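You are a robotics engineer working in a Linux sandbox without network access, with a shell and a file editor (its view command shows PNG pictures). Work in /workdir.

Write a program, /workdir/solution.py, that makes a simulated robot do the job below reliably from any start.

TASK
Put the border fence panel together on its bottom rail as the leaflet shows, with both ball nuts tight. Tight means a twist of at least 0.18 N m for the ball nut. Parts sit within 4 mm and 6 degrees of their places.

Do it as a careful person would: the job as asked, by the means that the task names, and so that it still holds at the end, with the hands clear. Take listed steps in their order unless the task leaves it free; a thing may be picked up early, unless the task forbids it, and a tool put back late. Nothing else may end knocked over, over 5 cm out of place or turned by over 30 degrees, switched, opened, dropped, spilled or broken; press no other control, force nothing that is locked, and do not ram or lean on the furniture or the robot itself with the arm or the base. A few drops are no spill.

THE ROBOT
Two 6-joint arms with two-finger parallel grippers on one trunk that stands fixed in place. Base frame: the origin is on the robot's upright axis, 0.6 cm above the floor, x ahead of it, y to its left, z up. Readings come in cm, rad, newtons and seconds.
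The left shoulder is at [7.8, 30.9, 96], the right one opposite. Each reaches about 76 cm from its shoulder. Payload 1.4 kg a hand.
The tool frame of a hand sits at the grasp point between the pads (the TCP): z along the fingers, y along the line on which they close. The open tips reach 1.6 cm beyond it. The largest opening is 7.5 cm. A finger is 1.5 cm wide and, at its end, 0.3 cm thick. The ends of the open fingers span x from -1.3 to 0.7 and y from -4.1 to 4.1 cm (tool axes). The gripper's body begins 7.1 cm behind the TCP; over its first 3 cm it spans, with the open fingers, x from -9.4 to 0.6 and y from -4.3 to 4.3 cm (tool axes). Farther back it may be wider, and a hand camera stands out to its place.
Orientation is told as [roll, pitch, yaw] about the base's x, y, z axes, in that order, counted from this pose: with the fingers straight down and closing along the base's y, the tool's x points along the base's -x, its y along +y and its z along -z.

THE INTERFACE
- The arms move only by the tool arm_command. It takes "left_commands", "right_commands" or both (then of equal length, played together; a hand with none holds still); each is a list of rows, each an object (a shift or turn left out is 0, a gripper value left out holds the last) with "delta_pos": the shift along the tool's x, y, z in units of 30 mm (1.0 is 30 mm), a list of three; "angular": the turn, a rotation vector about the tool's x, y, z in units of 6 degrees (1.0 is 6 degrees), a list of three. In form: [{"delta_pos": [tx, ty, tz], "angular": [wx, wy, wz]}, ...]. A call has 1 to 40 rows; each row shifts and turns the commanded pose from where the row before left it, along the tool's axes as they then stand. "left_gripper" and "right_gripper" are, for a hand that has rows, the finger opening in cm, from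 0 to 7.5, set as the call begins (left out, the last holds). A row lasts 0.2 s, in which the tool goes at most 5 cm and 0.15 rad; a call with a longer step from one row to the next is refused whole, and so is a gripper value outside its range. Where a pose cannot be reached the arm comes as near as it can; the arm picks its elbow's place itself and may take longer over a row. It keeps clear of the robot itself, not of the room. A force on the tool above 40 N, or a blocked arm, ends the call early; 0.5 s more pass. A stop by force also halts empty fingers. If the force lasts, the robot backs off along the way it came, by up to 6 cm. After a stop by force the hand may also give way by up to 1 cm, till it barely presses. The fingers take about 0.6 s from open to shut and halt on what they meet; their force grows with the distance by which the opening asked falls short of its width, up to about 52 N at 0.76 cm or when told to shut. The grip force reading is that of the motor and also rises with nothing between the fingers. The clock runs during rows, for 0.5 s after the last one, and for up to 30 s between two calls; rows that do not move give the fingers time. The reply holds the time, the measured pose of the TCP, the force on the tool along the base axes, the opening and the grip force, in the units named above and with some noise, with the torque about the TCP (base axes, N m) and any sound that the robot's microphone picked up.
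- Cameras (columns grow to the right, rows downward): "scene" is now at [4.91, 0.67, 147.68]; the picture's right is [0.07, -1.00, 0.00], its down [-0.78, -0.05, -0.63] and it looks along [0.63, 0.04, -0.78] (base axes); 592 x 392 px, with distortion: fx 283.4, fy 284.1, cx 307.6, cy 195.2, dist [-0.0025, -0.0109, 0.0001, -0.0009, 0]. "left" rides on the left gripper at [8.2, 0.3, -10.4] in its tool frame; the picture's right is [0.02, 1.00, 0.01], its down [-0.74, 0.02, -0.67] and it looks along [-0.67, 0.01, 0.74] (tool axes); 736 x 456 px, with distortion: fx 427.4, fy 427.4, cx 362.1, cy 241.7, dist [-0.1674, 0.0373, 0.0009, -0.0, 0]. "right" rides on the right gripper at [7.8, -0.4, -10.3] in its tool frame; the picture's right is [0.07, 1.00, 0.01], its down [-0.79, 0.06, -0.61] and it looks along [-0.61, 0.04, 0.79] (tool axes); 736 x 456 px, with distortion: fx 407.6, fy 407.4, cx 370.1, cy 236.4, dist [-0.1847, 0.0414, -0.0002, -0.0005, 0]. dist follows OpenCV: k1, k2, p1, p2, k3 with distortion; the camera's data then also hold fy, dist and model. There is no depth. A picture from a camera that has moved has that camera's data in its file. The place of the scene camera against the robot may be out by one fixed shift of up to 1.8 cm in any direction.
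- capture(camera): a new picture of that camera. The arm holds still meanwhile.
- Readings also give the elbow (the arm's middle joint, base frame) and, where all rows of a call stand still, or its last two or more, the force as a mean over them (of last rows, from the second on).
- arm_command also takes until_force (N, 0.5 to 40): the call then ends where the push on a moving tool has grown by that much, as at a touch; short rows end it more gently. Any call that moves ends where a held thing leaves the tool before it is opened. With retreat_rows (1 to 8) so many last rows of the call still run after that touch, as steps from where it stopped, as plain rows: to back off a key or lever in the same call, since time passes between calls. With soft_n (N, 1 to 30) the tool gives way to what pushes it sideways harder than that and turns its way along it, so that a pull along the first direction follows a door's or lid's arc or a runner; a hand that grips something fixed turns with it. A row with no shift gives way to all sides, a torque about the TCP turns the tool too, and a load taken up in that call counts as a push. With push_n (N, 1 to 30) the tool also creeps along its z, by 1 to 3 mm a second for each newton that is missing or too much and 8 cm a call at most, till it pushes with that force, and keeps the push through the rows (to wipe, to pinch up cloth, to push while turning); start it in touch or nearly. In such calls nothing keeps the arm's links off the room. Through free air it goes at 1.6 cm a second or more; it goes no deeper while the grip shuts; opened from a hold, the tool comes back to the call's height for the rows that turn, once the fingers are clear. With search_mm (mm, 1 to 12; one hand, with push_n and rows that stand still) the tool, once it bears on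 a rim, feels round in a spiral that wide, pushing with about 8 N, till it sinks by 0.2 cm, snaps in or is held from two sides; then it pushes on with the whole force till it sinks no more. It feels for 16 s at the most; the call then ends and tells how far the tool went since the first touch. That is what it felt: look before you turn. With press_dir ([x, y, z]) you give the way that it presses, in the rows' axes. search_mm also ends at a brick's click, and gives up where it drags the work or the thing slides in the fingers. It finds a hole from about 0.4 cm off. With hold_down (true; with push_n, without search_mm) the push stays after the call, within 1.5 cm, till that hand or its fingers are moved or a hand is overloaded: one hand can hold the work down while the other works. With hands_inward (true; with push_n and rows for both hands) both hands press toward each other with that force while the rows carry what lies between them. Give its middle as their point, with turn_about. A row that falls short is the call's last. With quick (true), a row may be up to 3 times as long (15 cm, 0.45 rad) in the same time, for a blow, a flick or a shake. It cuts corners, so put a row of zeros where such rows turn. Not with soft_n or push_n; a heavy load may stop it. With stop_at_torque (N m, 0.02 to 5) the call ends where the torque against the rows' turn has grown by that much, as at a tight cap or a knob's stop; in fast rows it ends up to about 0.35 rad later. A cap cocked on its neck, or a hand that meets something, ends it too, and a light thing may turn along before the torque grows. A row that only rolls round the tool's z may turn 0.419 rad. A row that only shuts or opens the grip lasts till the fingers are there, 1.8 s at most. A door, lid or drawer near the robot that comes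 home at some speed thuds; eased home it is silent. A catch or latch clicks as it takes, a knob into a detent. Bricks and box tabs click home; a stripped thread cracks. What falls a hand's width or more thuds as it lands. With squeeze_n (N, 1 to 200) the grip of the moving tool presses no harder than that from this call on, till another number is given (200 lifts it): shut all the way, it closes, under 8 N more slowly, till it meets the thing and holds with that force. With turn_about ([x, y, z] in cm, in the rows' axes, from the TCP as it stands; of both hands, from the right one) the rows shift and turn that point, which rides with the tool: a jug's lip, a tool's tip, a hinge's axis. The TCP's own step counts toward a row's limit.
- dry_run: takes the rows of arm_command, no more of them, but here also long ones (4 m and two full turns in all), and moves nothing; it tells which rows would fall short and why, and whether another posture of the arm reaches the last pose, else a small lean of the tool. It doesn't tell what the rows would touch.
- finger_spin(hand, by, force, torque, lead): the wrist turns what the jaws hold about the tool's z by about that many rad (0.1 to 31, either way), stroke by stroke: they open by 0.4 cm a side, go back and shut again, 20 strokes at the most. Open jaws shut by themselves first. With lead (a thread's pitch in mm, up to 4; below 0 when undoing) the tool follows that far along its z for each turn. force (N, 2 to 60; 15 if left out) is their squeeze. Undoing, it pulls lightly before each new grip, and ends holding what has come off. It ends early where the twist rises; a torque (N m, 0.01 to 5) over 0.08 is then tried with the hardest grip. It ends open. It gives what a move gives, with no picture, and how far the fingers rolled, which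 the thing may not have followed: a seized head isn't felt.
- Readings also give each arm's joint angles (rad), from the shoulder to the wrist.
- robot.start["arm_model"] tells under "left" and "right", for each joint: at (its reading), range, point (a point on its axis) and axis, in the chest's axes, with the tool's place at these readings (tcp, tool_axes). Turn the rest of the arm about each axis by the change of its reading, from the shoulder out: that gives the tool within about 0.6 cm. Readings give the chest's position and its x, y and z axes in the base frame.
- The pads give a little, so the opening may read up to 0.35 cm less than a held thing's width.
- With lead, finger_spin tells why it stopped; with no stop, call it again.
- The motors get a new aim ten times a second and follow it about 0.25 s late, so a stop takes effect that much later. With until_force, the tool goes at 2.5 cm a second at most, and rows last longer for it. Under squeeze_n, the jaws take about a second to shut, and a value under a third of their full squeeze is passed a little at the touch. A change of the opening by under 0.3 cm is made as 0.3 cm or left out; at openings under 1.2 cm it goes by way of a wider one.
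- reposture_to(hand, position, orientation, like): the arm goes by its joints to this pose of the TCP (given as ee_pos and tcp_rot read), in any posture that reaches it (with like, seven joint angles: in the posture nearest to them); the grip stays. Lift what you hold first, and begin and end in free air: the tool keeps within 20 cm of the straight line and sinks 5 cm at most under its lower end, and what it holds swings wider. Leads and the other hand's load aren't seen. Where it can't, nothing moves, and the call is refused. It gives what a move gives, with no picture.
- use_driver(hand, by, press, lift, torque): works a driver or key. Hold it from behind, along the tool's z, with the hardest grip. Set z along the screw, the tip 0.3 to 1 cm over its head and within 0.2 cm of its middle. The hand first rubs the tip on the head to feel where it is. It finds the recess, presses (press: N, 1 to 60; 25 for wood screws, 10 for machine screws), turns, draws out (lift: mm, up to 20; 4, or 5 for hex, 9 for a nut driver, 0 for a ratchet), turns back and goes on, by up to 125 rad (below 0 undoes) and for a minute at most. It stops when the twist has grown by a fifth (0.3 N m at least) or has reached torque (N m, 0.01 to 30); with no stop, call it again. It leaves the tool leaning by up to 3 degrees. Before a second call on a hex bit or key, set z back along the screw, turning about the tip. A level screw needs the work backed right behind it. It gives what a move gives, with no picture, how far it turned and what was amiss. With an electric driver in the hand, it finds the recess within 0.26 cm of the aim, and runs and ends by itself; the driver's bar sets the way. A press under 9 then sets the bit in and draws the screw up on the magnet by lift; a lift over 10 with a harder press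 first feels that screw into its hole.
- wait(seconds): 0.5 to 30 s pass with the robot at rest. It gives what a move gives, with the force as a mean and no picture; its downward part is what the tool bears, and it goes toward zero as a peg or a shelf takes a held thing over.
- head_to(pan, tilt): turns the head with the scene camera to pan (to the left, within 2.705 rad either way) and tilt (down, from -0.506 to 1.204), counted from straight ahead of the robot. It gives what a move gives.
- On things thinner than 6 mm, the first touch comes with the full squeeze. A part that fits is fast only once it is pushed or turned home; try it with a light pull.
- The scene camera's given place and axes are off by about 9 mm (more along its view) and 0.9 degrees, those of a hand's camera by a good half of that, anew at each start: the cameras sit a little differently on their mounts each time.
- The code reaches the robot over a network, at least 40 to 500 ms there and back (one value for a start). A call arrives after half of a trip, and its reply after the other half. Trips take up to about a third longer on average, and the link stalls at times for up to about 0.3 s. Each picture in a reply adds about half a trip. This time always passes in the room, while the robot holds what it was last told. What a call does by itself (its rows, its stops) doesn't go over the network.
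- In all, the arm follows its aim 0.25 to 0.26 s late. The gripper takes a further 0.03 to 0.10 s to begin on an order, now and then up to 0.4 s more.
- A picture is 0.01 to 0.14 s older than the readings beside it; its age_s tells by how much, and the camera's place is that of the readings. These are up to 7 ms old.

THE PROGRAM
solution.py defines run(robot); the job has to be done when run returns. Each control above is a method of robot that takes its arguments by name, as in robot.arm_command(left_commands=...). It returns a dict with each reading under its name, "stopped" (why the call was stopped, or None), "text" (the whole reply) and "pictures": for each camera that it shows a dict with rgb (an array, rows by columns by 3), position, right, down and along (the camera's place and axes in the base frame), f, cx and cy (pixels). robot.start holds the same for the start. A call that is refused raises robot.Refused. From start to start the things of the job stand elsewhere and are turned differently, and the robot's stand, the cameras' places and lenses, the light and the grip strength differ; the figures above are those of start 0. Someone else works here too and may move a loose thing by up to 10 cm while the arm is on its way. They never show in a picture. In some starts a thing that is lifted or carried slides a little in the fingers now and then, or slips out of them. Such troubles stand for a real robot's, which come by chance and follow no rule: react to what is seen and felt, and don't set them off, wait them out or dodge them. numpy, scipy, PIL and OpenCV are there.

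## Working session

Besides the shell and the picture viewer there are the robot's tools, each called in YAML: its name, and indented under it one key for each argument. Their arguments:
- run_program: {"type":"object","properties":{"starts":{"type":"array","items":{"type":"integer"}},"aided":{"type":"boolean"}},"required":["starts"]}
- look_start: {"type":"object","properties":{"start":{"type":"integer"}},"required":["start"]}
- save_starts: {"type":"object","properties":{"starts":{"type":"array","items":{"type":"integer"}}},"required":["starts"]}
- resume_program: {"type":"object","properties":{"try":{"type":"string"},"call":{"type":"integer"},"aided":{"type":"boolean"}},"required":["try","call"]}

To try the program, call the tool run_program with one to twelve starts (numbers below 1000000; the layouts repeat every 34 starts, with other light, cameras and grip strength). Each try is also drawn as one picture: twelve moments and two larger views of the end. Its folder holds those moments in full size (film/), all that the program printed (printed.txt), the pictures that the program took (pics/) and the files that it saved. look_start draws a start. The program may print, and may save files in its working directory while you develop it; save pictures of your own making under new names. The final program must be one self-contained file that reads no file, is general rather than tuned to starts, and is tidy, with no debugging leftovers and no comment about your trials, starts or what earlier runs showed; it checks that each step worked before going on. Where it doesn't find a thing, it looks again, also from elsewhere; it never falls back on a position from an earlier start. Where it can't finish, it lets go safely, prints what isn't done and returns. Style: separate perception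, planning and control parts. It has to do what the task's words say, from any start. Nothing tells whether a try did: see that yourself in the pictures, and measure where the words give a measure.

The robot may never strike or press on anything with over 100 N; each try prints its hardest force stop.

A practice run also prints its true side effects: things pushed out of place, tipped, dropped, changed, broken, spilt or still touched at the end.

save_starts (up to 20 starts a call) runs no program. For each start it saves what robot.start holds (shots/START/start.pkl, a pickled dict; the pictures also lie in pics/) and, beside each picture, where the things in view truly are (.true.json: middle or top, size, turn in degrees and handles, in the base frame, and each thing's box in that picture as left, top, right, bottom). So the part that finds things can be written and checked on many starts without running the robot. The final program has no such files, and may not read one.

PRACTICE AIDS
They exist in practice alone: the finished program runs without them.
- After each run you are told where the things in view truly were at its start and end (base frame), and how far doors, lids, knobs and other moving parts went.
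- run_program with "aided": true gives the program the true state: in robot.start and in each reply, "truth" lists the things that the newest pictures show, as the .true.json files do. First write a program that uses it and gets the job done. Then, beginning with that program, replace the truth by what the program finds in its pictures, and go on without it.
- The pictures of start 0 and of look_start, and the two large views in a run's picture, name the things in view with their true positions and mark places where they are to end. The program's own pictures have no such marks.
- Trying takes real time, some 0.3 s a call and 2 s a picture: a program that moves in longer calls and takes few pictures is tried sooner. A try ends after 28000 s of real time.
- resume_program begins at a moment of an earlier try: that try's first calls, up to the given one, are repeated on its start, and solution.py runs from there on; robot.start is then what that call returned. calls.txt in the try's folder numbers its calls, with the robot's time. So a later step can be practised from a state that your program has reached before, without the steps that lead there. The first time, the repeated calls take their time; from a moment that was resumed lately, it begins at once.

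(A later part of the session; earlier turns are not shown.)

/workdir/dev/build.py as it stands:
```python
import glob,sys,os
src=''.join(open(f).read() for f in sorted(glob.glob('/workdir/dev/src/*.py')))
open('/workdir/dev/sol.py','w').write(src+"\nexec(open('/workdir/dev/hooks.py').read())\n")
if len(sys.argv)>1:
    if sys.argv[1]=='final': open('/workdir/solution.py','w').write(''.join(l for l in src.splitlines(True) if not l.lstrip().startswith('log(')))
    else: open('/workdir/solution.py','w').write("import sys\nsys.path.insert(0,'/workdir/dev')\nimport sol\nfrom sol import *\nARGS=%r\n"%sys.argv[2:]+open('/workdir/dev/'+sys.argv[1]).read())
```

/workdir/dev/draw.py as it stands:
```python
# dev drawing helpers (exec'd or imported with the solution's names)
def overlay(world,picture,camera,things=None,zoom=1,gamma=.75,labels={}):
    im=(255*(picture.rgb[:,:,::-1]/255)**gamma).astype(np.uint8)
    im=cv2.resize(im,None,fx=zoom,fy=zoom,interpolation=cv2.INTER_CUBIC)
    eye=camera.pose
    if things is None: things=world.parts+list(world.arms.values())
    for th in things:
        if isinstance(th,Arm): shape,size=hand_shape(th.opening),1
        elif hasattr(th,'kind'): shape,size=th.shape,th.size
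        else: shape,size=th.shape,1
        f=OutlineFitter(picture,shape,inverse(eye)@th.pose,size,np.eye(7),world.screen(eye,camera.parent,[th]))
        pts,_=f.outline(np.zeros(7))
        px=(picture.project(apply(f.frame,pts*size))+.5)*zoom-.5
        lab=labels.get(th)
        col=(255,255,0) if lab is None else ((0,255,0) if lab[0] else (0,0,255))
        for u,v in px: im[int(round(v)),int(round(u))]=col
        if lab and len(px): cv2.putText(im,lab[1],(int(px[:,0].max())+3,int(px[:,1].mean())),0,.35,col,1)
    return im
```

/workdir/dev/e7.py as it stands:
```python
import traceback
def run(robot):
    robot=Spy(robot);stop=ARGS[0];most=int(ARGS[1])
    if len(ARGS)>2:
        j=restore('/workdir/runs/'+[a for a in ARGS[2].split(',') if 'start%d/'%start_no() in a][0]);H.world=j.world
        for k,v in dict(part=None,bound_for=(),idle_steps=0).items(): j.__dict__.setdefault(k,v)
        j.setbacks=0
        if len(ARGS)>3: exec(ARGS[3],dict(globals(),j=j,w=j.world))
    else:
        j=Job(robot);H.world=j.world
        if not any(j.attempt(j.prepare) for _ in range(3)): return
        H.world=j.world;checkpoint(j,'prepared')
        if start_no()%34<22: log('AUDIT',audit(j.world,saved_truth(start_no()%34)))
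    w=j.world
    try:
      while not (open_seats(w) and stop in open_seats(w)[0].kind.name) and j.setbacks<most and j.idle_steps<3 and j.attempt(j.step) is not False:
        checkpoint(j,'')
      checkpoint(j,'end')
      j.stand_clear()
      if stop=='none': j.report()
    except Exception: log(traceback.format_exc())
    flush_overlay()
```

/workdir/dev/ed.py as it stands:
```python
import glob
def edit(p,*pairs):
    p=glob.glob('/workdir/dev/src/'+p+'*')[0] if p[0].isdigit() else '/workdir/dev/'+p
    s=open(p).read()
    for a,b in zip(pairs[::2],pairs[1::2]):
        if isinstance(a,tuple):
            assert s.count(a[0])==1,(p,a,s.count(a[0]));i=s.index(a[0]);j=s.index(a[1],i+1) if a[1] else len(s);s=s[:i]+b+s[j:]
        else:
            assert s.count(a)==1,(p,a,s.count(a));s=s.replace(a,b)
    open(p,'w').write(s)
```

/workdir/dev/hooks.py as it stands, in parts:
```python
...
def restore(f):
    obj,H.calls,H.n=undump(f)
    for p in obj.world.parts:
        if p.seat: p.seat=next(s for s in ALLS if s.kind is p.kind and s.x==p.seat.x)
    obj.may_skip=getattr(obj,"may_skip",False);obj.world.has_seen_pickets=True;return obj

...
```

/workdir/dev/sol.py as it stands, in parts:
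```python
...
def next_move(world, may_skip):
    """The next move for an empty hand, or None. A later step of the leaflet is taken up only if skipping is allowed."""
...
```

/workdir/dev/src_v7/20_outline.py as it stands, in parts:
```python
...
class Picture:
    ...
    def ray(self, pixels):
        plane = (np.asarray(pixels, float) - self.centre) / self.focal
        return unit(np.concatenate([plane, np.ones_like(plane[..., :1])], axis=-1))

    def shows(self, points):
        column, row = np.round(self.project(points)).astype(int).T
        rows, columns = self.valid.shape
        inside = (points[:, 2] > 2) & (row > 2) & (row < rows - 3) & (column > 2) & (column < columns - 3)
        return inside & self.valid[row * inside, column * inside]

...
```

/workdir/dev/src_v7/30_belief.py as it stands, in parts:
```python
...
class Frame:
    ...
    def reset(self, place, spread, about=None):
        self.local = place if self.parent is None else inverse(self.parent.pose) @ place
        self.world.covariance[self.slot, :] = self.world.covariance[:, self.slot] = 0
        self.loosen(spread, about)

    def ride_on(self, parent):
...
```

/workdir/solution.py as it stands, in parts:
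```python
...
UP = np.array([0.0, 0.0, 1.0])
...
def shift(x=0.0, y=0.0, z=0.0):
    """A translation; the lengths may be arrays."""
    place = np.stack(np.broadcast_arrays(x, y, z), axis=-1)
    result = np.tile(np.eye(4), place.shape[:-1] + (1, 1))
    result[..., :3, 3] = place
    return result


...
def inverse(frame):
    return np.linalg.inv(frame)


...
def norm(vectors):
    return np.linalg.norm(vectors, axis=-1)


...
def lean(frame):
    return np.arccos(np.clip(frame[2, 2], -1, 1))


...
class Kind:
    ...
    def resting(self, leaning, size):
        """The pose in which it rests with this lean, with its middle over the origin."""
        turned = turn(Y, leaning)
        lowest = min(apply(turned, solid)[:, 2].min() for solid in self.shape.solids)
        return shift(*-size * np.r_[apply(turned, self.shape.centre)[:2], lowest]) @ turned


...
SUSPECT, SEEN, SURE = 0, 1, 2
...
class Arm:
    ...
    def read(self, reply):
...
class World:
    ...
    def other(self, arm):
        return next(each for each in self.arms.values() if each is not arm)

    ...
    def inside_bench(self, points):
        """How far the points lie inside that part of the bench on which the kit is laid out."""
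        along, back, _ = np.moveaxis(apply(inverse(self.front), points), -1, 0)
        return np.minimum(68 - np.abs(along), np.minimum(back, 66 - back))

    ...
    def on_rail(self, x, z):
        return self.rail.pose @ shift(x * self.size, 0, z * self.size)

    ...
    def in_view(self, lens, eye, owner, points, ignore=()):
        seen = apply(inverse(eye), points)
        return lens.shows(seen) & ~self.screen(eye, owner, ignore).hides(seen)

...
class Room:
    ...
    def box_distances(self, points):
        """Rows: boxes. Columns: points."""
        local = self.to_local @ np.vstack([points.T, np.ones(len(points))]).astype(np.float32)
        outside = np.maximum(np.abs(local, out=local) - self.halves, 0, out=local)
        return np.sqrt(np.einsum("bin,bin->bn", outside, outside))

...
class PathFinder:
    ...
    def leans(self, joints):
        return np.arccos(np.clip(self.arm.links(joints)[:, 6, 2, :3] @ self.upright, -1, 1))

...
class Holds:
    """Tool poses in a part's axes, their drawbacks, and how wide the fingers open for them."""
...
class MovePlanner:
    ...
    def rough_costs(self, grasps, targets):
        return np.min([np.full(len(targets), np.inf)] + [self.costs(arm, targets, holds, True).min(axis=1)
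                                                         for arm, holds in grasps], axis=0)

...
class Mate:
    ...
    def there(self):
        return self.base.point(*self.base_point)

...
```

```bash
cd /workdir/dev; ./S 047; cat hooks.py | head -120
```

```text
047_start39 [61] k 0.990/0.991 worst 0.2; +nut[ 29. -32.] 79; +nut[ 49. -45.] 79
  sh sh sh sh pl pl3 tw tw po2 po to nu nu LEFT@655 fi fi fi fi t=1488 2281s
047_start40 [55] k 1.024/1.025 worst 0.2; +nut[ 38. -18.] 80; +nut[ 59. -46.] 79
  sh sh sh sh_ sh pl pl tw tw4 po po to nu nu_ nu fi fi fi fi_ fi t=1684 2521s
047_start43 [62] k 1.028/1.028 worst 0.3; +nut[ 38. -46.] 80; +nut[ 64. -37.] 109
  sh sh sh sh pl3 pl tw tw po po to nu nu_ nu fi fi fi fi t=1483 2297s
047_start48 [57] k 0.964/0.963 worst 0.3; +nut[ 67. -39.] 80; +nut[ 42. -39.] 78
  sh sh sh sh_ sh pl pl8 tw tw3 po po to_ to5 nu2 nu_ nu fi fi fi fi_ fi t=1987 2930s
047_start49 [54] k 0.936/0.934 worst 0.4; +nut[ 66. -39.] 79; +nut[ 55. -33.] 79
  sh sh sh sh pl pl tw tw po po to nu3 nu_ nu fi fi fi fi t=1524 2265s
047_start51 [62] k 0.953/0.950 worst 0.4; +nut[ 51. -21.] 79; +nut[ 30. -23.] 54
  sh! sh sh po_ sh pl pl tw tw po po <477 punched top rail does not go in> to17 <597 left arm cannot reach that far> nu2 fi fi fi fi2 t=1930 3014s
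047_start52 [65] k 0.975/0.975 worst 0.5; +nut[ 52. -57.] 80; +nut[ 32. -59.] 79
  sh sh sh sh pl pl tw tw po po to nu4 OOR@589 nu_ nu fi fi fi fi t=1519 2287s
047_start69 [63] k 1.034/1.034 worst 0.4; +nut[ 33. -13.] 79; +nut[55. -6.] 79
  sh sh sh po_ sh nu_ pl pl tw tw3 po po to4! nu nu_ nu2 fi fi fi fi t=1552 2331s
047_start71 [58] k 0.940/0.938 worst 0.4; +finial[ 71. -38.] 0; +nut[ 58. -38.] 79
  sh sh sh sh pl7 pl4 tw tw po po_ po to_ to4 nu nu_ nu fi fi fi fi t=1745 2624s
047_start72 [70] k 0.945/0.944 worst 0.2; +nut[ 42. -48.] 79; +nut[ 61. -27.] 79
  sh sh sh sh pl pl3 tw tw po po <355 end post does not sit right> po to nu_ nu3 nu_ nu fi fi fi fi t=1602 2492s
# dev hooks: logging, overlays, checkpoints. Exec'd inside the solution's namespace.
import pickle,time,os,copy
np.set_printoptions(precision=2,suppress=True,linewidth=200)
exec(open('/workdir/dev/draw.py').read());exec(open('/workdir/dev/lay.py').read())
class H: calls=0;t=0;n=0;truth=[];labels={};world=None;shot=None;verbose=False;t0=time.time();pic=None;cam=None;reply=None
def log(*a):
    if '/runs/' not in os.getcwd(): return print(*a)
    with open('log.txt','a') as f: print('[%d %.0f]'%(H.calls,H.t),*a,file=f)
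ALLK={k.name:k for k in list(globals().values()) if isinstance(k,Kind)}
ALLS=[s for st in LEAFLET_STEPS for s in st]
class Pk(pickle.Pickler):
    def persistent_id(s,o):
        if isinstance(o,Kind): return o.name
        if isinstance(o,Spy): return '@robot'
        if isinstance(o,Seat): return ALLS.index(o)
        if isinstance(o,Picture): return ('@pic',o.meta)
class Upk(pickle.Unpickler):
    def persistent_load(s,i):
        if isinstance(i,int): return ALLS[i]
        if isinstance(i,tuple): m=dict(i[1]);m['rgb']=np.zeros(m['shape'],np.uint8);return Picture(m)
        return getattr(H,'robot',None) if i=='@robot' else ALLK[i]
def dump(o,f):
    with open(f,'wb') as h: Pk(h).dump(o)
def migrate(w):
    for a in w.arms.values():
        if len(a.errors)==5:
            at=a.slot.start+24;C=np.insert(np.insert(w.covariance,[at]*6,0,0),[at]*6,0,1);C[at:at+6,at:at+6]=np.eye(6)*.03**2;w.covariance=C;a.errors=np.insert(a.errors,4,0,0)
            for m in w.members:
                if m.slot.start>a.slot.start: m.slot=slice(m.slot.start+6,m.slot.stop+6)
            a.slot=slice(a.slot.start,a.slot.stop+6)
def undump(f):
    o=Upk(open(f,'rb')).load();w=o.get('world') if isinstance(o,dict) else getattr(o[0],'world',None) if isinstance(o,tuple) else None
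    if w: migrate(w)
    return o
_pi=Picture.__init__
def _pinit(s,shot): _pi(s,shot);s.meta={k:v for k,v in shot.items() if k!='rgb'};s.meta['shape']=shot['rgb'].shape
Picture.__init__=_pinit
def flush_overlay():
    if H.pic is not None and H.world is not None:
        im=overlay(H.world,H.pic,H.cam,labels=H.labels,zoom=1 if H.pic.rgb.shape[1]>700 else 2)
        cv2.imwrite('p%03d_%d%s.jpg'%(H.n-1,H.calls,H.name[0]),im,[1,92])
        inn=''
        if H.name!='scene' and H.world.rail and getattr(H,'rel',None) is not None: inn='d%.2f/%.2f'%(norm((inverse(H.world.rail.pose)@H.world.arms[H.name].pose)[:3,3]-H.rel[0]),H.rel[1])
        log('pic',H.n-1,H.name,inn,' '.join('%s%s:%s'%('' if v[0] else '!',k.kind.name.replace('picket ','').replace('bud ','').replace('ball ','').replace('end ','')[:2] if hasattr(k,'kind') else 'hand',v[1]) for k,v in H.labels.items() if k in H.world.members))
    H.pic=None;H.labels={}
class Spy:
    def __init__(s,r): s.r=r;s.start=r.start;s.Refused=r.Refused;H.robot=s;H.truth=r.start.get('truth') or []
    def __getattr__(s,name):
        def f(**kw):
            flush_overlay();H.calls+=1
            try: r=getattr(s.r,name)(**kw)
            except s.Refused as e: log('REFUSED',e);raise
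            H.t=r.get('time',H.t);H.reply=r
            if r.get('truth'): H.truth=r['truth']
            if name=='capture':
                sh=r['pictures'][kw['camera']];H.name=kw['camera'];os.makedirs('raw',exist_ok=True);H.rel=None
                if H.name!='scene' and H.world and H.world.rail: a=H.world.arms[H.name];H.rel=(inverse(H.world.rail.pose)@a.pose)[:3,3],np.trace(H.world.doubt(a,H.world.rail,a.pose[:3,3]))**.5
                dump(dict(meta={k:v for k,v in sh.items() if k!='rgb'},png=cv2.imencode('.jpg',sh['rgb'],[1,97,cv2.IMWRITE_JPEG_SAMPLING_FACTOR,cv2.IMWRITE_JPEG_SAMPLING_FACTOR_444])[1],world=H.world,truth=H.truth,cam=kw['camera']),'raw/%03d.pkl'%H.n);H.n+=1
            else:
                extra=[l for l in r['text'].split('head pan')[-1].split('\n')[1:] if l.strip() and not l.strip().startswith(('truth','stops so'))]
                extra+=[l for l in r['text'].split('\n') if 'out of reach' in l]
                if r.get('stopped') or extra: log('!!',name,r.get('stopped'),' | '.join(extra)[:400])
            return r
        return f
_m=World.match
def _match(s,picture,camera,thing,*a,**k):
    f=_m(s,picture,camera,thing,*a,**k);H.pic,H.cam,H.world=picture,camera,s
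    if f: H.labels[thing]=(False,'%.2f/%.0f'%(f.support,f.surprise));f.thing=thing
    return f
World.match=_match
_a=World.accept
def _accept(s,f): _a(s,f);H.labels[f.thing]=(True,'%.2f/%.0f'%(f.support,f.surprise))
World.accept=_accept
_s=Driver.settle
def _settle(s,arm,tool,point,tol,*a,**k):
    c=H.calls;rid=apply(inverse(arm.pose),point);e0=apply(tool,rid)-point;r=_s(s,arm,tool,point,tol,*a,**k)
    log('   settle',H.calls-c,'%.2f'%r,e0,'->',apply(tool,rid)-apply(arm.pose,rid),'F',arm.force);return r
Driver.settle=_settle
_p=Driver.play
def _play(s,arm,*a,**k):
    r=_p(s,arm,*a,**k)
    with open('joints.txt','a') as f: print(H.calls,'%.1f'%H.t,arm.name,arm.load.kind.name.replace(' ','_') if arm.load else '-',arm.opening,*['%.4f'%x for x in np.r_[arm.joints,arm.command-arm.joints,s.trails[arm].ways,arm.force,arm.moment]],file=f)
    return r
Driver.play=_play
def true_of(part):
    c=[t for t in H.truth if t['name']==part.kind.name]
    return min(c,key=lambda t:norm(np.array(t['centre'])-part.centre),default=None)
def rel_truth(part):
    t,r=true_of(part),true_of(part.world.rail)
    if not t or not r: return 'no truth'
    yaw=wrap(r['yaw']*DEG+QUARTER,np.pi)-QUARTER;R=shift(*r['centre'][:2],r['foot_top_z'][0])@turn(Z,yaw);k=r['size'][0]/32
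    return 'true %s yaw %.0f tilt %s | believed %s yaw %.1f lean %.1f'%(apply(inverse(R),t['centre'])/k,wrap(t['yaw']*DEG-yaw,QUARTER)/DEG,t['tilt'],apply(inverse(part.world.rail.pose),part.centre)/part.world.size,wrap(heading(part.pose)-heading(part.world.rail.pose),QUARTER)/DEG,lean(part.pose)/DEG)
def checkpoint(obj,tag):
    flush_overlay();dump((obj,H.calls,H.n),'ck_%d.pkl'%H.calls);log('CHECKPOINT',tag,'real %.0fs'%(time.time()-H.t0))
def restore(f):
    obj,H.calls,H.n=undump(f)
    for p in obj.world.parts:
        if p.seat: p.seat=next(s for s in ALLS if s.kind is p.kind and s.x==p.seat.x)
    obj.may_skip=getattr(obj,"may_skip",False);obj.world.has_seen_pickets=True;return obj

def audit(w,tr):
    r=[t for t in tr if t['name']=='bottom rail'][0];yaw=wrap(r['yaw']*DEG+QUARTER,np.pi)-QUARTER
    T=shift(*r['centre'][:2],r['foot_top_z'][0])@turn(Z,yaw)@inverse(w.rail.pose);out=[];used=set();worst=0
    for t in tr:
        p=min(w.of_kind(BOTTOM_RAIL,*LOOSE_KINDS),key=lambda p:norm(apply(T,p.centre)-t['centre']));dd=norm(apply(T,p.centre)-t['centre'])
        if dd>2: out.append('MISS %s %s'%(t['name'],np.round(t['centre'][:2])));continue
        used.add(p);worst=max(worst,dd);dy=wrap(heading(T@p.pose)-t['yaw']*DEG,p.kind.period)/DEG
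        if p.kind.name!=t['name']: out.append('%s as %s'%(t['name'],p.kind.name+'?'*(2-p.certainty)))
        elif abs(lean(p.pose)/DEG-t['tilt'])>6 or abs(dy)>8 or p.certainty<2: out.append('%s%s lean %.0f/%s dyaw %.0f'%(t['name'],'?'*(2-p.certainty),lean(p.pose)/DEG,t['tilt'],dy))
    out+=['+%s%s%s %.0f'%(p.kind.name.split()[-1],'?'*(2-p.certainty),p.centre[:2].round(),lean(p.pose)/DEG) for p in w.parts if p not in used and p.kind not in FIXTURES]
    return 'k %.3f/%.3f worst %.1f; '%(w.size,r['size'][0]/32,worst)+'; '.join(out)
def start_no(): return int(os.getcwd().split('start')[-1].split('_')[0])
```

```bash
cd /workdir/dev; for n in 857 1210 1238 1701 1975 2154 2168 2185 2437 2645; do sed -n "$((n-3)),$((n+1))p" ../solution.py; echo ---; done
```

```text
    def come_to_rest(self, place):
        """It has sunk to the height and the lean of this pose, or on till it lies, about where it was."""
        if self.kind in (NUT, FINIAL) and lean(place) > self.kind.leans[0]:
            place = place @ inverse(self.kind.resting(lean(place), self.size)) @ self.kind.resting(self.kind.leans[0], self.size)
        middle = shift(*self.centre)
---
    def has_strayed(self, part, fit):
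        """Whether a fit has settled on a neighbour of the part."""
        centre = apply(part.pose @ from_twist(fit.change), part.shape.centre * part.size)
        return any(norm(other.centre - centre) < 1.6 for other in self.parts if other is not part and other.certainty == SURE)

---
        return fit

    def match_swung(self, picture, camera, bar, merit):
        """Looks for a bar that has slid far in the fingers, or swung about the pads. If it fits so well, it is left there."""
        usual, kept, best = bar.local, (bar.local, self.covariance.copy()), None
---
        boxes = [(np.eye(4), (-50, -150, 0), (200, 150, world.bench), 0.35)]
        boxes += [(np.eye(4), low, high, 1.5) for low, high in ROBOT_BODY.boxes]
        boxes += [(world.table.pose, *box, 0.5) for box in world.clutter]
        boxes += [(world.on_rail(seat.x, seat.z), *box, 1.0) for seat in filled for box in seat.kind.shape.boxes * world.size]
        if arm and not world.has_seen_pickets:
---
    shares = np.random.default_rng().uniform(-1, 1, (6, len(poses)))
    (x, y, z), angles = shares[:3] * [[0.35], [0.25], [0.15]], shares[3:] * (0.4 if kind is NUT else 0.12)
    swings = turn(X, angles[X]) @ turn(Y, angles[Y]) @ turn(Z, angles[Z])
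    return Holds(poses @ shift(x, y, z + 0.8) @ swings @ shift(z=-0.8), drawbacks + 0.7 + 0.4 * norm(shares.T) ** 2, holds.opening)

---
        return [Station(place, 3.0) for place in places[chosen]], cramped

    def leanings(self):
        """How the part may be put down. One that lies may be laid down again, and one that is propped up be let go as it is."""
        now, lying = lean(self.part.pose), list(self.kind.leans[:1])
---
                continue
            onward = self.grasps_at(targets, possible_holds(self.world, self.kind, stopovers[0].pose)[:1])
            dead_end = 15 * bool(targets) + 5 * leaning
            rough = cramped + self.rough_costs(self.grasps, stopovers) + np.minimum(self.rough_costs(onward, stopovers), dead_end)
            for rank, index in enumerate(np.argsort(rough)[:min(np.isfinite(rough).sum(), 40)]):
---
        steps = np.outer(np.arange(19), way)
        points = np.r_[self.part.centre[:2], world.support(self.part.centre) + 1.3] + steps
        to_edges = world.inside_boards(points) * np.sign(world.inside_boards(points[0]))
        gaps = np.minimum([room.box_distances(points)[~room.is_flat].min(axis=0), to_edges, world.inside_bench(points) / 2], 2.0)
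        is_free = np.logical_and.accumulate((gaps > gaps[:, :1] - 0.15).all(axis=0))
---
        self.urgency = {}

    def _shown(self, arm, eye):
        feet, tops = (self.world.in_view(arm.lens, eye, arm, self.spots + np.outer(self.is_tall, UP * up)) for up in (-11, 5))
        return feet & tops & (norm(self.spots - eye[:3, 3]) < CLOSE_VIEW - 3)
---
                trail.learn(moved)

    def press(self, arm, tools, point, forces):
        """Goes through the tool poses that it can reach, while a point that rides on the tool pushes with these forces (N)."""
        riding, way = apply(inverse(arm.pose), point), arm.solve(tools)
---
```

```bash
cd /workdir/dev; python3 - <<'E'
from ed import edit
edit('30',"""            place = place @ inverse(self.kind.resting(lean(place), self.size)) @ self.kind.resting(self.kind.leans[0], self.size)
""","""            spot = place @ inverse(self.kind.resting(lean(place), self.size))
            place = spot @ self.kind.resting(self.kind.leans[0], self.size)
""","""        return any(norm(other.centre - centre) < 1.6 for other in self.parts if other is not part and other.certainty == SURE)
""","""        others = [other for other in self.parts if other is not part and other.certainty == SURE]
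        return any(norm(other.centre - centre) < 1.6 for other in others)
""",'''"""Looks for a bar that has slid far in the fingers, or swung about the pads. If it fits so well, it is left there."""''',
'''"""Looks for a bar that has slid far in the fingers or swung about the pads, and leaves it where it fits so well."""''')
edit('50',"""        boxes += [(world.on_rail(seat.x, seat.z), *box, 1.0) for seat in filled for box in seat.kind.shape.boxes * world.size]
""","""        for seat in filled:
            boxes += [(world.on_rail(seat.x, seat.z), *box, 1.0) for box in seat.kind.shape.boxes * world.size]
""")
edit('52',"""    return Holds(poses @ shift(x, y, z + 0.8) @ swings @ shift(z=-0.8), drawbacks + 0.7 + 0.4 * norm(shares.T) ** 2, holds.opening)
""","""    drawbacks = drawbacks + 0.7 + 0.4 * norm(shares.T) ** 2
    return Holds(poses @ shift(x, y, z + 0.8) @ swings @ shift(z=-0.8), drawbacks, holds.opening)
""",'''"""How the part may be put down. One that lies may be laid down again, and one that is propped up be let go as it is."""''',
'''"""How the part may be put down. One that lies may be laid down again, and a propped one be let go as it is."""''',
"""            rough = cramped + self.rough_costs(self.grasps, stopovers) + np.minimum(self.rough_costs(onward, stopovers), dead_end)
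""","""            rough = cramped + self.rough_costs(self.grasps, stopovers)
            rough += np.minimum(self.rough_costs(onward, stopovers), dead_end)
""","""        gaps = np.minimum([room.box_distances(points)[~room.is_flat].min(axis=0), to_edges, world.inside_bench(points) / 2], 2.0)
""","""        to_things = room.box_distances(points)[~room.is_flat].min(axis=0)
        gaps = np.minimum([to_things, to_edges, world.inside_bench(points) / 2], 2.0)
""")
edit('55',"""        feet, tops = (self.world.in_view(arm.lens, eye, arm, self.spots + np.outer(self.is_tall, UP * up)) for up in (-11, 5))
""","""        upward = np.outer(self.is_tall, UP)
        feet, tops = (self.world.in_view(arm.lens, eye, arm, self.spots + rise * upward) for rise in (-11, 5))
""")
edit('60','''"""Goes through the tool poses that it can reach, while a point that rides on the tool pushes with these forces (N)."""''',
'''"""Goes through the tool poses in its reach, while a point riding on the tool pushes with these forces (N)."""''')
E
python3 build.py final; awk 'length>125' ../solution.py | wc -l; python3 - <<'E'
import ast,re,collections
src=open('/workdir/solution.py').read();t=ast.parse(src)
names=collections.Counter(re.findall(r'[A-Za-z_]\w*',src))
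for n in ast.walk(t):
    if isinstance(n,(ast.FunctionDef,ast.ClassDef)) and names[n.name]<2: print('unused def',n.name)
for n in t.body:
    if isinstance(n,ast.Assign):
        for x in ast.walk(n.targets[0]):
            if isinstance(x,ast.Name) and names[x.id]<2: print('unused const',x.id)
for f in ast.walk(t):
    if isinstance(f,ast.FunctionDef):
        st={x.id for x in ast.walk(f) if isinstance(x,ast.Name) and isinstance(x.ctx,ast.Store)}|{a.arg for a in f.args.args}
        ld={x.id for x in ast.walk(f) if isinstance(x,ast.Name) and isinstance(x.ctx,ast.Load)}
        u=st-ld-{'_','self'}
        if u: print('unused local',f.name,u)
for n in ast.walk(t):
    if isinstance(n,ast.Attribute) and isinstance(n.ctx,ast.Store) and names[n.attr]<2: print('unused attr',n.attr)
E
```

```text
0
unused def ray
unused def reset
unused local hand_spheres {'inner'}
```

```bash
cd /workdir/dev; grep -n -A6 -E "def (ray|reset)\(" src/*.py; grep -n -E "\.ray\(|\.reset\(" *.py | head
```

```text
src/20_outline.py:37:    def ray(self, pixels):
src/20_outline.py-38-        plane = (np.asarray(pixels, float) - self.centre) / self.focal
src/20_outline.py-39-        return unit(np.concatenate([plane, np.ones_like(plane[..., :1])], axis=-1))
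src/20_outline.py-40-
src/20_outline.py-41-    def shows(self, points):
src/20_outline.py-42-        column, row = np.round(self.project(points)).astype(int).T
src/20_outline.py-43-        rows, columns = self.valid.shape
--
src/30_belief.py:51:    def reset(self, place, spread, about=None):
src/30_belief.py-52-        self.local = place if self.parent is None else inverse(self.parent.pose) @ place
src/30_belief.py-53-        self.world.covariance[self.slot, :] = self.world.covariance[:, self.slot] = 0
src/30_belief.py-54-        self.loosen(spread, about)
src/30_belief.py-55-
src/30_belief.py-56-    def ride_on(self, parent):
src/30_belief.py-57-        place, rows = self.pose, self.sensitivity()
e1.py:5:    w.rail.reset(w.rail.pose,[.03,.03,.03,.0005,.0005,.01])
```

```bash
cd /workdir/dev; python3 - <<'E'
from ed import edit
edit('20',("    def ray(self, pixels):","    def shows(self, points):"),"")
edit('30',("    def reset(self, place, spread, about=None):","    def ride_on(self, parent):"),"")
edit('10',"back, front, inner, outer = (np.interp","back, front, _, outer = (np.interp")
E
grep -n -B3 -A3 "def shows(" src/20_outline.py; grep -n -B3 -A3 "def ride_on(" src/30_belief.py; cat src/60_driver.py src/65_eyes.py
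```

```text
34-    def project(self, points):
35-        return self.focal * points[..., :2] / np.maximum(points[..., 2:], 0.5) + self.centre
36-
37:    def shows(self, points):
38-        column, row = np.round(self.project(points)).astype(int).T
39-        rows, columns = self.valid.shape
40-        inside = (points[:, 2] > 2) & (row > 2) & (row < rows - 3) & (column > 2) & (column < columns - 3)
48-        carry = np.eye(6) if about is None else adjoint(inverse(self.pose) @ about)
49-        self.world.covariance[self.slot, self.slot] += (carry * np.square(spread)) @ carry.T
50-
51:    def ride_on(self, parent):
52-        place, rows = self.pose, self.sensitivity()
53-        self.parent, self.local = parent, place
54-        if parent is not None:


# =============================================================================
# Control: moving the arms
# =============================================================================

ROW_SHIFT, ROW_TURN, MOST_ROWS = 3.0, 6 * DEG, 40
FRICTION = np.array([0.005, 0.0045, 0.003, 0.005, 0.0075, 0.007])
FRICTION_UNDER_LOAD = np.array([0, 0.001, 0.0014, 0.003, 0.003, 0])
SMALLEST_STEP = np.array([0.0025, 0.004, 0.005, 0.006, 0.007, 0.006])
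STEP_NOISE = np.array([0.0012, 0.002, 0.0025, 0.0025, 0.0022, 0.0022])
TRAIL_NOISE = np.array([0.002, 0.004, 0.006, 0.004, 0.003, 0.003])
COMPLIANCE = 1 / np.array([80, 80, 80, 10, 10, 10])
JOINT_SETS = np.array(list(itertools.product((0, 1), repeat=6)))[1:]


class Setback(Exception):
    """A step did not work out; it may be tried again."""


def row_lengths(way):
    """The steps between joint angles, as shares of what one row can do."""
    rows = inverse(forward(way[:-1])) @ forward(way[1:])
    return np.maximum(norm(rows[:, :3, 3]) / 4, Rotation.from_matrix(rows[:, :3, :3]).magnitude() / 0.15)


class Trail:
    """Learns how far each joint rests behind its command, by friction and by a load. What is left
    over shows that the robot's commanded pose has drifted from the one reckoned here."""

    def __init__(self, arm):
        self.arm = arm
        self.gains = np.ones((6, 2))
        self.covariance = np.tile(np.diag(np.square([0.4, 0.3, 0.004])), (6, 1, 1))
        self.ways = np.zeros(6)

    def terms(self, joints, ways):
        borne, load = np.zeros(6), self.arm.load
        if load:
            links = link_frames(joints)
            centre = apply(links[6] @ load.local, load.shape.centre)
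            borne = joint_twists(links, shift(*centre))[2] * 0.0981 * load.kind.mass * load.world.size ** 3
        friction = FRICTION + FRICTION_UNDER_LOAD * np.abs(gravity_torques(joints) - borne)
        return np.c_[ways * friction, borne * COMPLIANCE]

    def lead(self, joints, ways):
        return (self.terms(joints, ways) * self.gains).sum(axis=1)

    def learn(self, moved):
        arm = self.arm
        terms = np.c_[self.terms(arm.joints, self.ways), np.ones(6)] * moved[:, None]
        cross = np.einsum("jab,jb->ja", self.covariance, terms)
        variance = (cross * terms).sum(axis=1) + TRAIL_NOISE ** 2
        miss = (arm.command - arm.joints - self.lead(arm.joints, self.ways)) / np.sqrt(variance)
        change = cross * (miss.clip(-3, 3) / np.sqrt(variance))[:, None]
        self.gains, arm.command = (self.gains + change[:, :2]).clip(0.3, 3.0), arm.command - change[:, 2]
        self.covariance -= cross[:, :, None] * cross[:, None] / variance[:, None, None]
        self.covariance += np.diag(np.square([0.03, 0.02, 0]))

    def admit_drift(self, spread):
        self.covariance[:, 2, 2] += spread ** 2


class Driver:
    """Turns wished poses into rows for the robot, and keeps the arms' readings fresh."""

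    def __init__(self, robot, world):
        self.robot, self.world = robot, world
        self.trails = {arm: Trail(arm) for arm in world.arms.values()}
        self.is_still = True

    def call(self, name, **arguments):
        try:
            reply = getattr(self.robot, name)(**arguments)
        except self.robot.Refused as refusal:
            raise Setback(f"{name} was refused: {refusal}") from refusal
        for arm in self.world.arms.values():
            arm.read(reply)
        return reply

    def play(self, arm, commands, opening=None, **options):
        """Plays joint commands, one to a row as far as a row goes. Tells whether all were carried out."""
        way = np.vstack([arm.command, commands])
        commands = [command for start, stop, length in zip(way, way[1:], row_lengths(way))
                    for command in np.linspace(start, stop, int(length / 0.97) + 2)[1:]]
        for first in range(0, len(commands), MOST_ROWS):
            some = commands[first:first + MOST_ROWS]
            tools = forward(np.vstack([arm.command, some]))
            steps = [to_twist(step) for step in inverse(tools[:-1]) @ tools[1:]]
            options[f"{arm.name}_commands"] = [
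                {"delta_pos": (step[:3] / ROW_SHIFT).tolist(), "angular": (step[3:] / ROW_TURN).tolist()}
                for step in steps]
            if opening is not None:
                options[f"{arm.name}_gripper"] = float(np.clip(opening, 0, FULL_OPENING))
            reply = self.call("arm_command", **options)
            self.is_still, arm.command = np.abs(some[-1] - arm.command).max() < 0.06, np.array(some[-1])
            self.trails[arm].admit_drift(0.0003 * np.sqrt(len(some)) + 0.001 * (opening is not None))
            if reply["stopped"] or "out of reach" in reply["text"]:
                arm.command = arm.joints
                self.trails[arm].admit_drift(0.01)
                return False
        return True

    def follow(self, arm, way, opening=None, free=True, strain=0.0, **options):
        """Leads the joints along a way, with commands that run ahead by what they trail and by the strain."""
        trail, at, commands = self.trails[arm], arm.joints, []
        turned_at = at
        for joints in way:
            moves = np.abs(joints - at) > 0.3 * SMALLEST_STEP
            ways = np.where(moves, np.sign(joints - at), trail.ways)
            turned_at = np.where(ways != trail.ways, at, turned_at)
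            trail.ways, at = ways, np.where(moves, joints, at)
            commands.append(joints + trail.lead(joints, ways))
        done = self.play(arm, np.add(commands, strain), opening, **options)
        if done and free:
            trail.learn((arm.joints - turned_at) * trail.ways > 0.003)
        return done

    def travel(self, arm, goal, opening=None):
        """Goes to the joint angles by a free path."""
        path = plan_path(self.world, arm, goal) if np.isfinite(goal).all() else None
        if path is None:
            raise Setback(f"the {arm.name} arm finds no way")
        way = []
        for start, stop in zip(path, path[1:]):
            for count in itertools.count(2):
                steps = np.minimum(np.minimum(np.arange(count) + 1, np.arange(count)[::-1] + 0.4) / 2.5, 1)
                leg = start + np.r_[0, np.cumsum(steps)][:, None] / steps.sum() * (stop - start)
                if row_lengths(leg).max() < 0.85:
                    break
            way += list(leg[1:])
        if not self.follow(arm, way, opening):
            raise Setback(f"the {arm.name} arm was stopped on its way")

    def glide(self, arm, tool, step=0.7, **options):
        """Goes straight to a tool pose."""
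        twist = to_twist(inverse(arm.pose) @ tool)
        count = int(max(norm(twist[:3]) / step, norm(twist[3:]) / 0.06)) + 2
        way = arm.solve(np.array([between(arm.pose, tool, share) for share in np.linspace(0, 1, count + 1)]))
        if arm.joint_room(way).min() < -0.02:
            raise Setback(f"the {arm.name} arm cannot reach that far")
        way += (arm.joints - way[0]) * np.linspace(1, 0, count + 1)[:, None]
        return self.follow(arm, way[1:], **options)

    def settle(self, arm, tool, point, tolerances, tries=8, free=True):
        """Nudges the joints till the tool has the pose, judged in world axes at a point riding on it.

        A joint that sticks moves only by jumps, so each nudge uses the set of
        joints that is likely to leave the least error.
        """
        trail, riding = self.trails[arm], apply(inverse(arm.pose), point)
        boost = np.zeros(6)
        if norm(apply(tool, riding) - point) > 0.8 or norm(to_twist(inverse(arm.pose) @ tool)[3:]) > 0.08:
            self.glide(arm, tool, free=free)
        for attempt in range(tries + 1):
            now = arm.pose
            miss = np.r_[apply(tool, riding) - apply(now, riding), to_twist(tool @ inverse(now))[3:]] / tolerances
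            if norm(miss) < 1 + 0.07 * attempt or attempt == tries:
                return norm(miss)
            twists = joint_twists(arm.links(arm.joints), shift(*apply(now, riding))) / np.array(tolerances)[:, None]
            chosen = twists * JOINT_SETS[:, None]
            steps = np.linalg.pinv(chosen) @ miss * JOINT_SETS
            steps = np.sign(steps) * np.clip(np.abs(steps), SMALLEST_STEP, 0.03)
            step = steps[np.argmin(norm(miss - steps @ twists.T) ** 2 + ((chosen * STEP_NOISE) ** 2).sum(axis=(1, 2)))]
            boost *= np.sign(step) == trail.ways
            trail.ways, before = np.where(step != 0, np.sign(step), trail.ways), arm.joints
            resting = np.clip(arm.command - before, trail.lead(before, -0.8), trail.lead(before, 0.8))
            command = before + np.where(step != 0, step + trail.lead(before, trail.ways) + boost * trail.ways, resting)
            self.play(arm, [(arm.command + command) / 2, command] if norm(step) > 0.02 else [command])
            moved = (arm.joints - before) * np.sign(step) > 0.0015
            boost = np.where(moved, 0, np.minimum(boost + 0.4 * np.abs(step), 0.015))
            if free:
                trail.learn(moved)

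    def press(self, arm, tools, point, forces):
        """Goes through the tool poses in its reach, while a point riding on the tool pushes with these forces (N)."""
        riding, way = apply(inverse(arm.pose), point), arm.solve(tools)
        reached = arm.joint_room(way) > -0.02
        if reached.mean() < 0.6:
            raise Setback(f"the {arm.name} arm cannot reach that far")
        way, tools, forces = way[reached], tools[reached], np.broadcast_to(forces, (len(way), 3))[reached]
        levers = np.array([joint_twists(arm.links(joints), shift(*apply(tool, riding)))[:3] / 100
                           for joints, tool in zip(way, tools)])
        torques = (levers * forces[..., None]).sum(axis=1)
        self.follow(arm, way, free=False, strain=torques * COMPLIANCE)

    def relax(self, arm):
        """Stops pushing and bearing: the hand gives way to what it holds."""
        for _ in range(3):
            friction = self.trails[arm].lead(arm.joints, 1) - self.trails[arm].lead(arm.joints, 0)
            if (np.abs(arm.command - arm.joints) < 0.008 + friction).all():
                break
            self.play(arm, [(arm.command + arm.joints) / 2, arm.joints])

    def rest(self, arm):
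        """After a long move the joints creep on for a moment."""
        if not self.is_still:
            self.play(arm, [arm.command])

    def grip(self, arm, opening, **options):
        """Sets the fingers and waits till they are at rest."""
        self.play(arm, [arm.command], opening, **options)
        for _ in range(3):
            before = arm.opening
            if opening and abs(before - opening) < 0.3:
                break
            self.play(arm, [arm.command])
            if abs(arm.opening - before) < 0.03:
                break


# A nut's ball fits fairly well wherever its neck points.
LEAST_MERITS = {NUT: 0.64, BOTTOM_RAIL: 0.62}


class Eyes:
    """Takes pictures and brings what they show into the world."""

    def __init__(self, robot, world, driver):
        self.robot, self.world, self.driver = robot, world, driver
        self.puzzled_arm = None

    def capture(self, name):
        return Picture(self.robot.capture(camera=name)["pictures"][name])

    def glance(self, arm, *things):
        """Measures these things with a hand's camera, and heeds nothing else."""
        self.driver.rest(arm)
        picture = self.capture(arm.name)
        for thing in things:
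            self.world.measure(picture, arm.camera, thing, 0.62)

    def look(self, arm, *wanted):
        """Measures the wanted things, and the near ones, with a hand's camera.

        Tells for each whether it was seen, or None if it was out of view.
        """
        self.driver.rest(arm)
        world, picture, fits, seen = self.world, self.capture(arm.name), {}, {}
        near = [part for part in world.parts if norm(part.centre - arm.camera.pose[:3, 3]) < CLOSE_VIEW
                and part.certainty and part.kind not in (LEAFLET, BOARD)]
        for thing in dict.fromkeys([world.rail, *wanted, *near]):
            least = LEAST_MERITS.get(thing.kind, 0.5) if thing in wanted else 0.68
            fit = world.measure(picture, arm.camera, thing, least, thing in wanted)
            if thing in world.of_kind(BOTTOM_RAIL, RACK) and fit and fit.merit < 0.6 and fit.shown > 0.3:
                if self.follow_fixtures(self.capture("scene")):
                    fit = world.measure(picture, arm.camera, thing, least)
                if thing is world.rail and fit and fit.merit < 0.45:
                    self.puzzled_arm = arm
                    raise Setback("the bottom rail is not to be seen where it was")
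            fits[thing], seen[thing] = fit, fit and bool(fit.merit >= least)
            if seen[thing] and thing.is_held and thing.kind in BARS:
                self.follow_slide(picture, arm.camera, thing)
        doubtful = []
        for part in near:
            fit = fits[part]
            if fit and part.kind in LOOSE_KINDS and not part.is_held and fit.shown > 0.55:
                if fit.merit > 0.68:
                    part.note_sighting(arm.camera)
                elif part.certainty == SEEN:
                    part.certainty, seen[part] = SUSPECT, False
                elif not seen[part] and part in wanted and part.kind is NUT and part.is_loose:
                    part.certainty, world.clue = SUSPECT, part.centre
                    part.setbacks += 1
                elif not seen[part] and not part.is_locked:
                    doubtful.append(part)
        if doubtful or world.unsure or world.missing(*LOOSE_KINDS):
            finder = Finder(world, picture, arm.camera, [part for part in world.unsure if not seen.get(part)])
            finder.trace_boards(0.8)
            self.drop_gone(finder, doubtful)
            finder.find_parts()
        return seen

    def follow_slide(self, picture, camera, bar):
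        """A bar that has slid down in the fingers still fits along its sides; only its foot tells."""
        slide = self.world.slide_of(picture, camera, bar)
        if slide > 0.45:
            bar.correct([0, 0, -slide, 0, 0, 0])
            bar.loosen([0.1, 0.1, 0.4, 0.005, 0.005, 0.02])
            self.world.measure(picture, camera, bar)

    def drop_gone(self, finder, doubtful):
        for part in doubtful:
            if finder.is_gone(part):
                self.world.lose(part)

    def follow_fixtures(self, scene):
        """Tells whether someone has moved the bottom rail or a board, and notes where to."""
        world, moves = self.world, [0]
        for fixture in world.of_kind(BOTTOM_RAIL, RACK, BOARD):
            fit, before = world.match(scene, world.head, fixture), fixture.centre
            if fit and fit.merit < (0.7 if fixture is world.rail else 0.55 * (fit.shown > 0.6)):
                riders = [part for part in world.parts if part.parent is fixture]
                Finder(world, scene, world.head, [fixture, *riders]).find_again(fixture)
                moves.append(norm(fixture.centre - before))
        return max(moves) > 0.3

    def overview(self):
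        """Looks over the whole bench with the head's camera, for what has been moved or is not yet found."""
        world, scene = self.world, self.capture("scene")
        if world.head is None:
            world.head = Frame(world, scene.told_pose, [1.1, 1.1, 1.3, 0.01, 0.01, 0.01])
        self.follow_fixtures(scene)
        finder = Finder(world, scene, world.head)
        finder.find_fixtures()
        if not world.missing(*FIXTURES):
            fits = {part: world.match(scene, world.head, part) for part in world.parts if part.is_loose and part.certainty}
            self.drop_gone(finder, [part for part, fit in fits.items() if not fit or fit.merit < 0.5])
            finder.find_parts()
        return scene
```

```bash
cd /workdir/dev; python3 - <<'E'
from ed import edit
edit('80',"MOST_SETBACKS_IN_ALL = 40\n","MOST_SETBACKS_IN_ALL = 40\nTROUBLES = (Setback, ArithmeticError, LookupError, ValueError)\n",
"except (Setback, ValueError) as setback:","except TROUBLES as setback:",
"contextlib.suppress(Setback, ValueError):","contextlib.suppress(*TROUBLES):")
E
python3 build.py final && python3 -m py_compile ../solution.py; python3 build.py e7.py none 14; OMP_NUM_THREADS=1 python3 -c "
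from sol import *
j=restore('/workdir/runs/047_start51/'+sorted(__import__('os').listdir('/workdir/runs/047_start51'))[2]); m=next_move(j.world,False); print(m and m.part.kind.name)"; df -h /workdir | tail -1; du -sh /workdir/runs
```

```text
end post
/dev/vda        252G   22G   61G  26% /
20G	/workdir/runs
```

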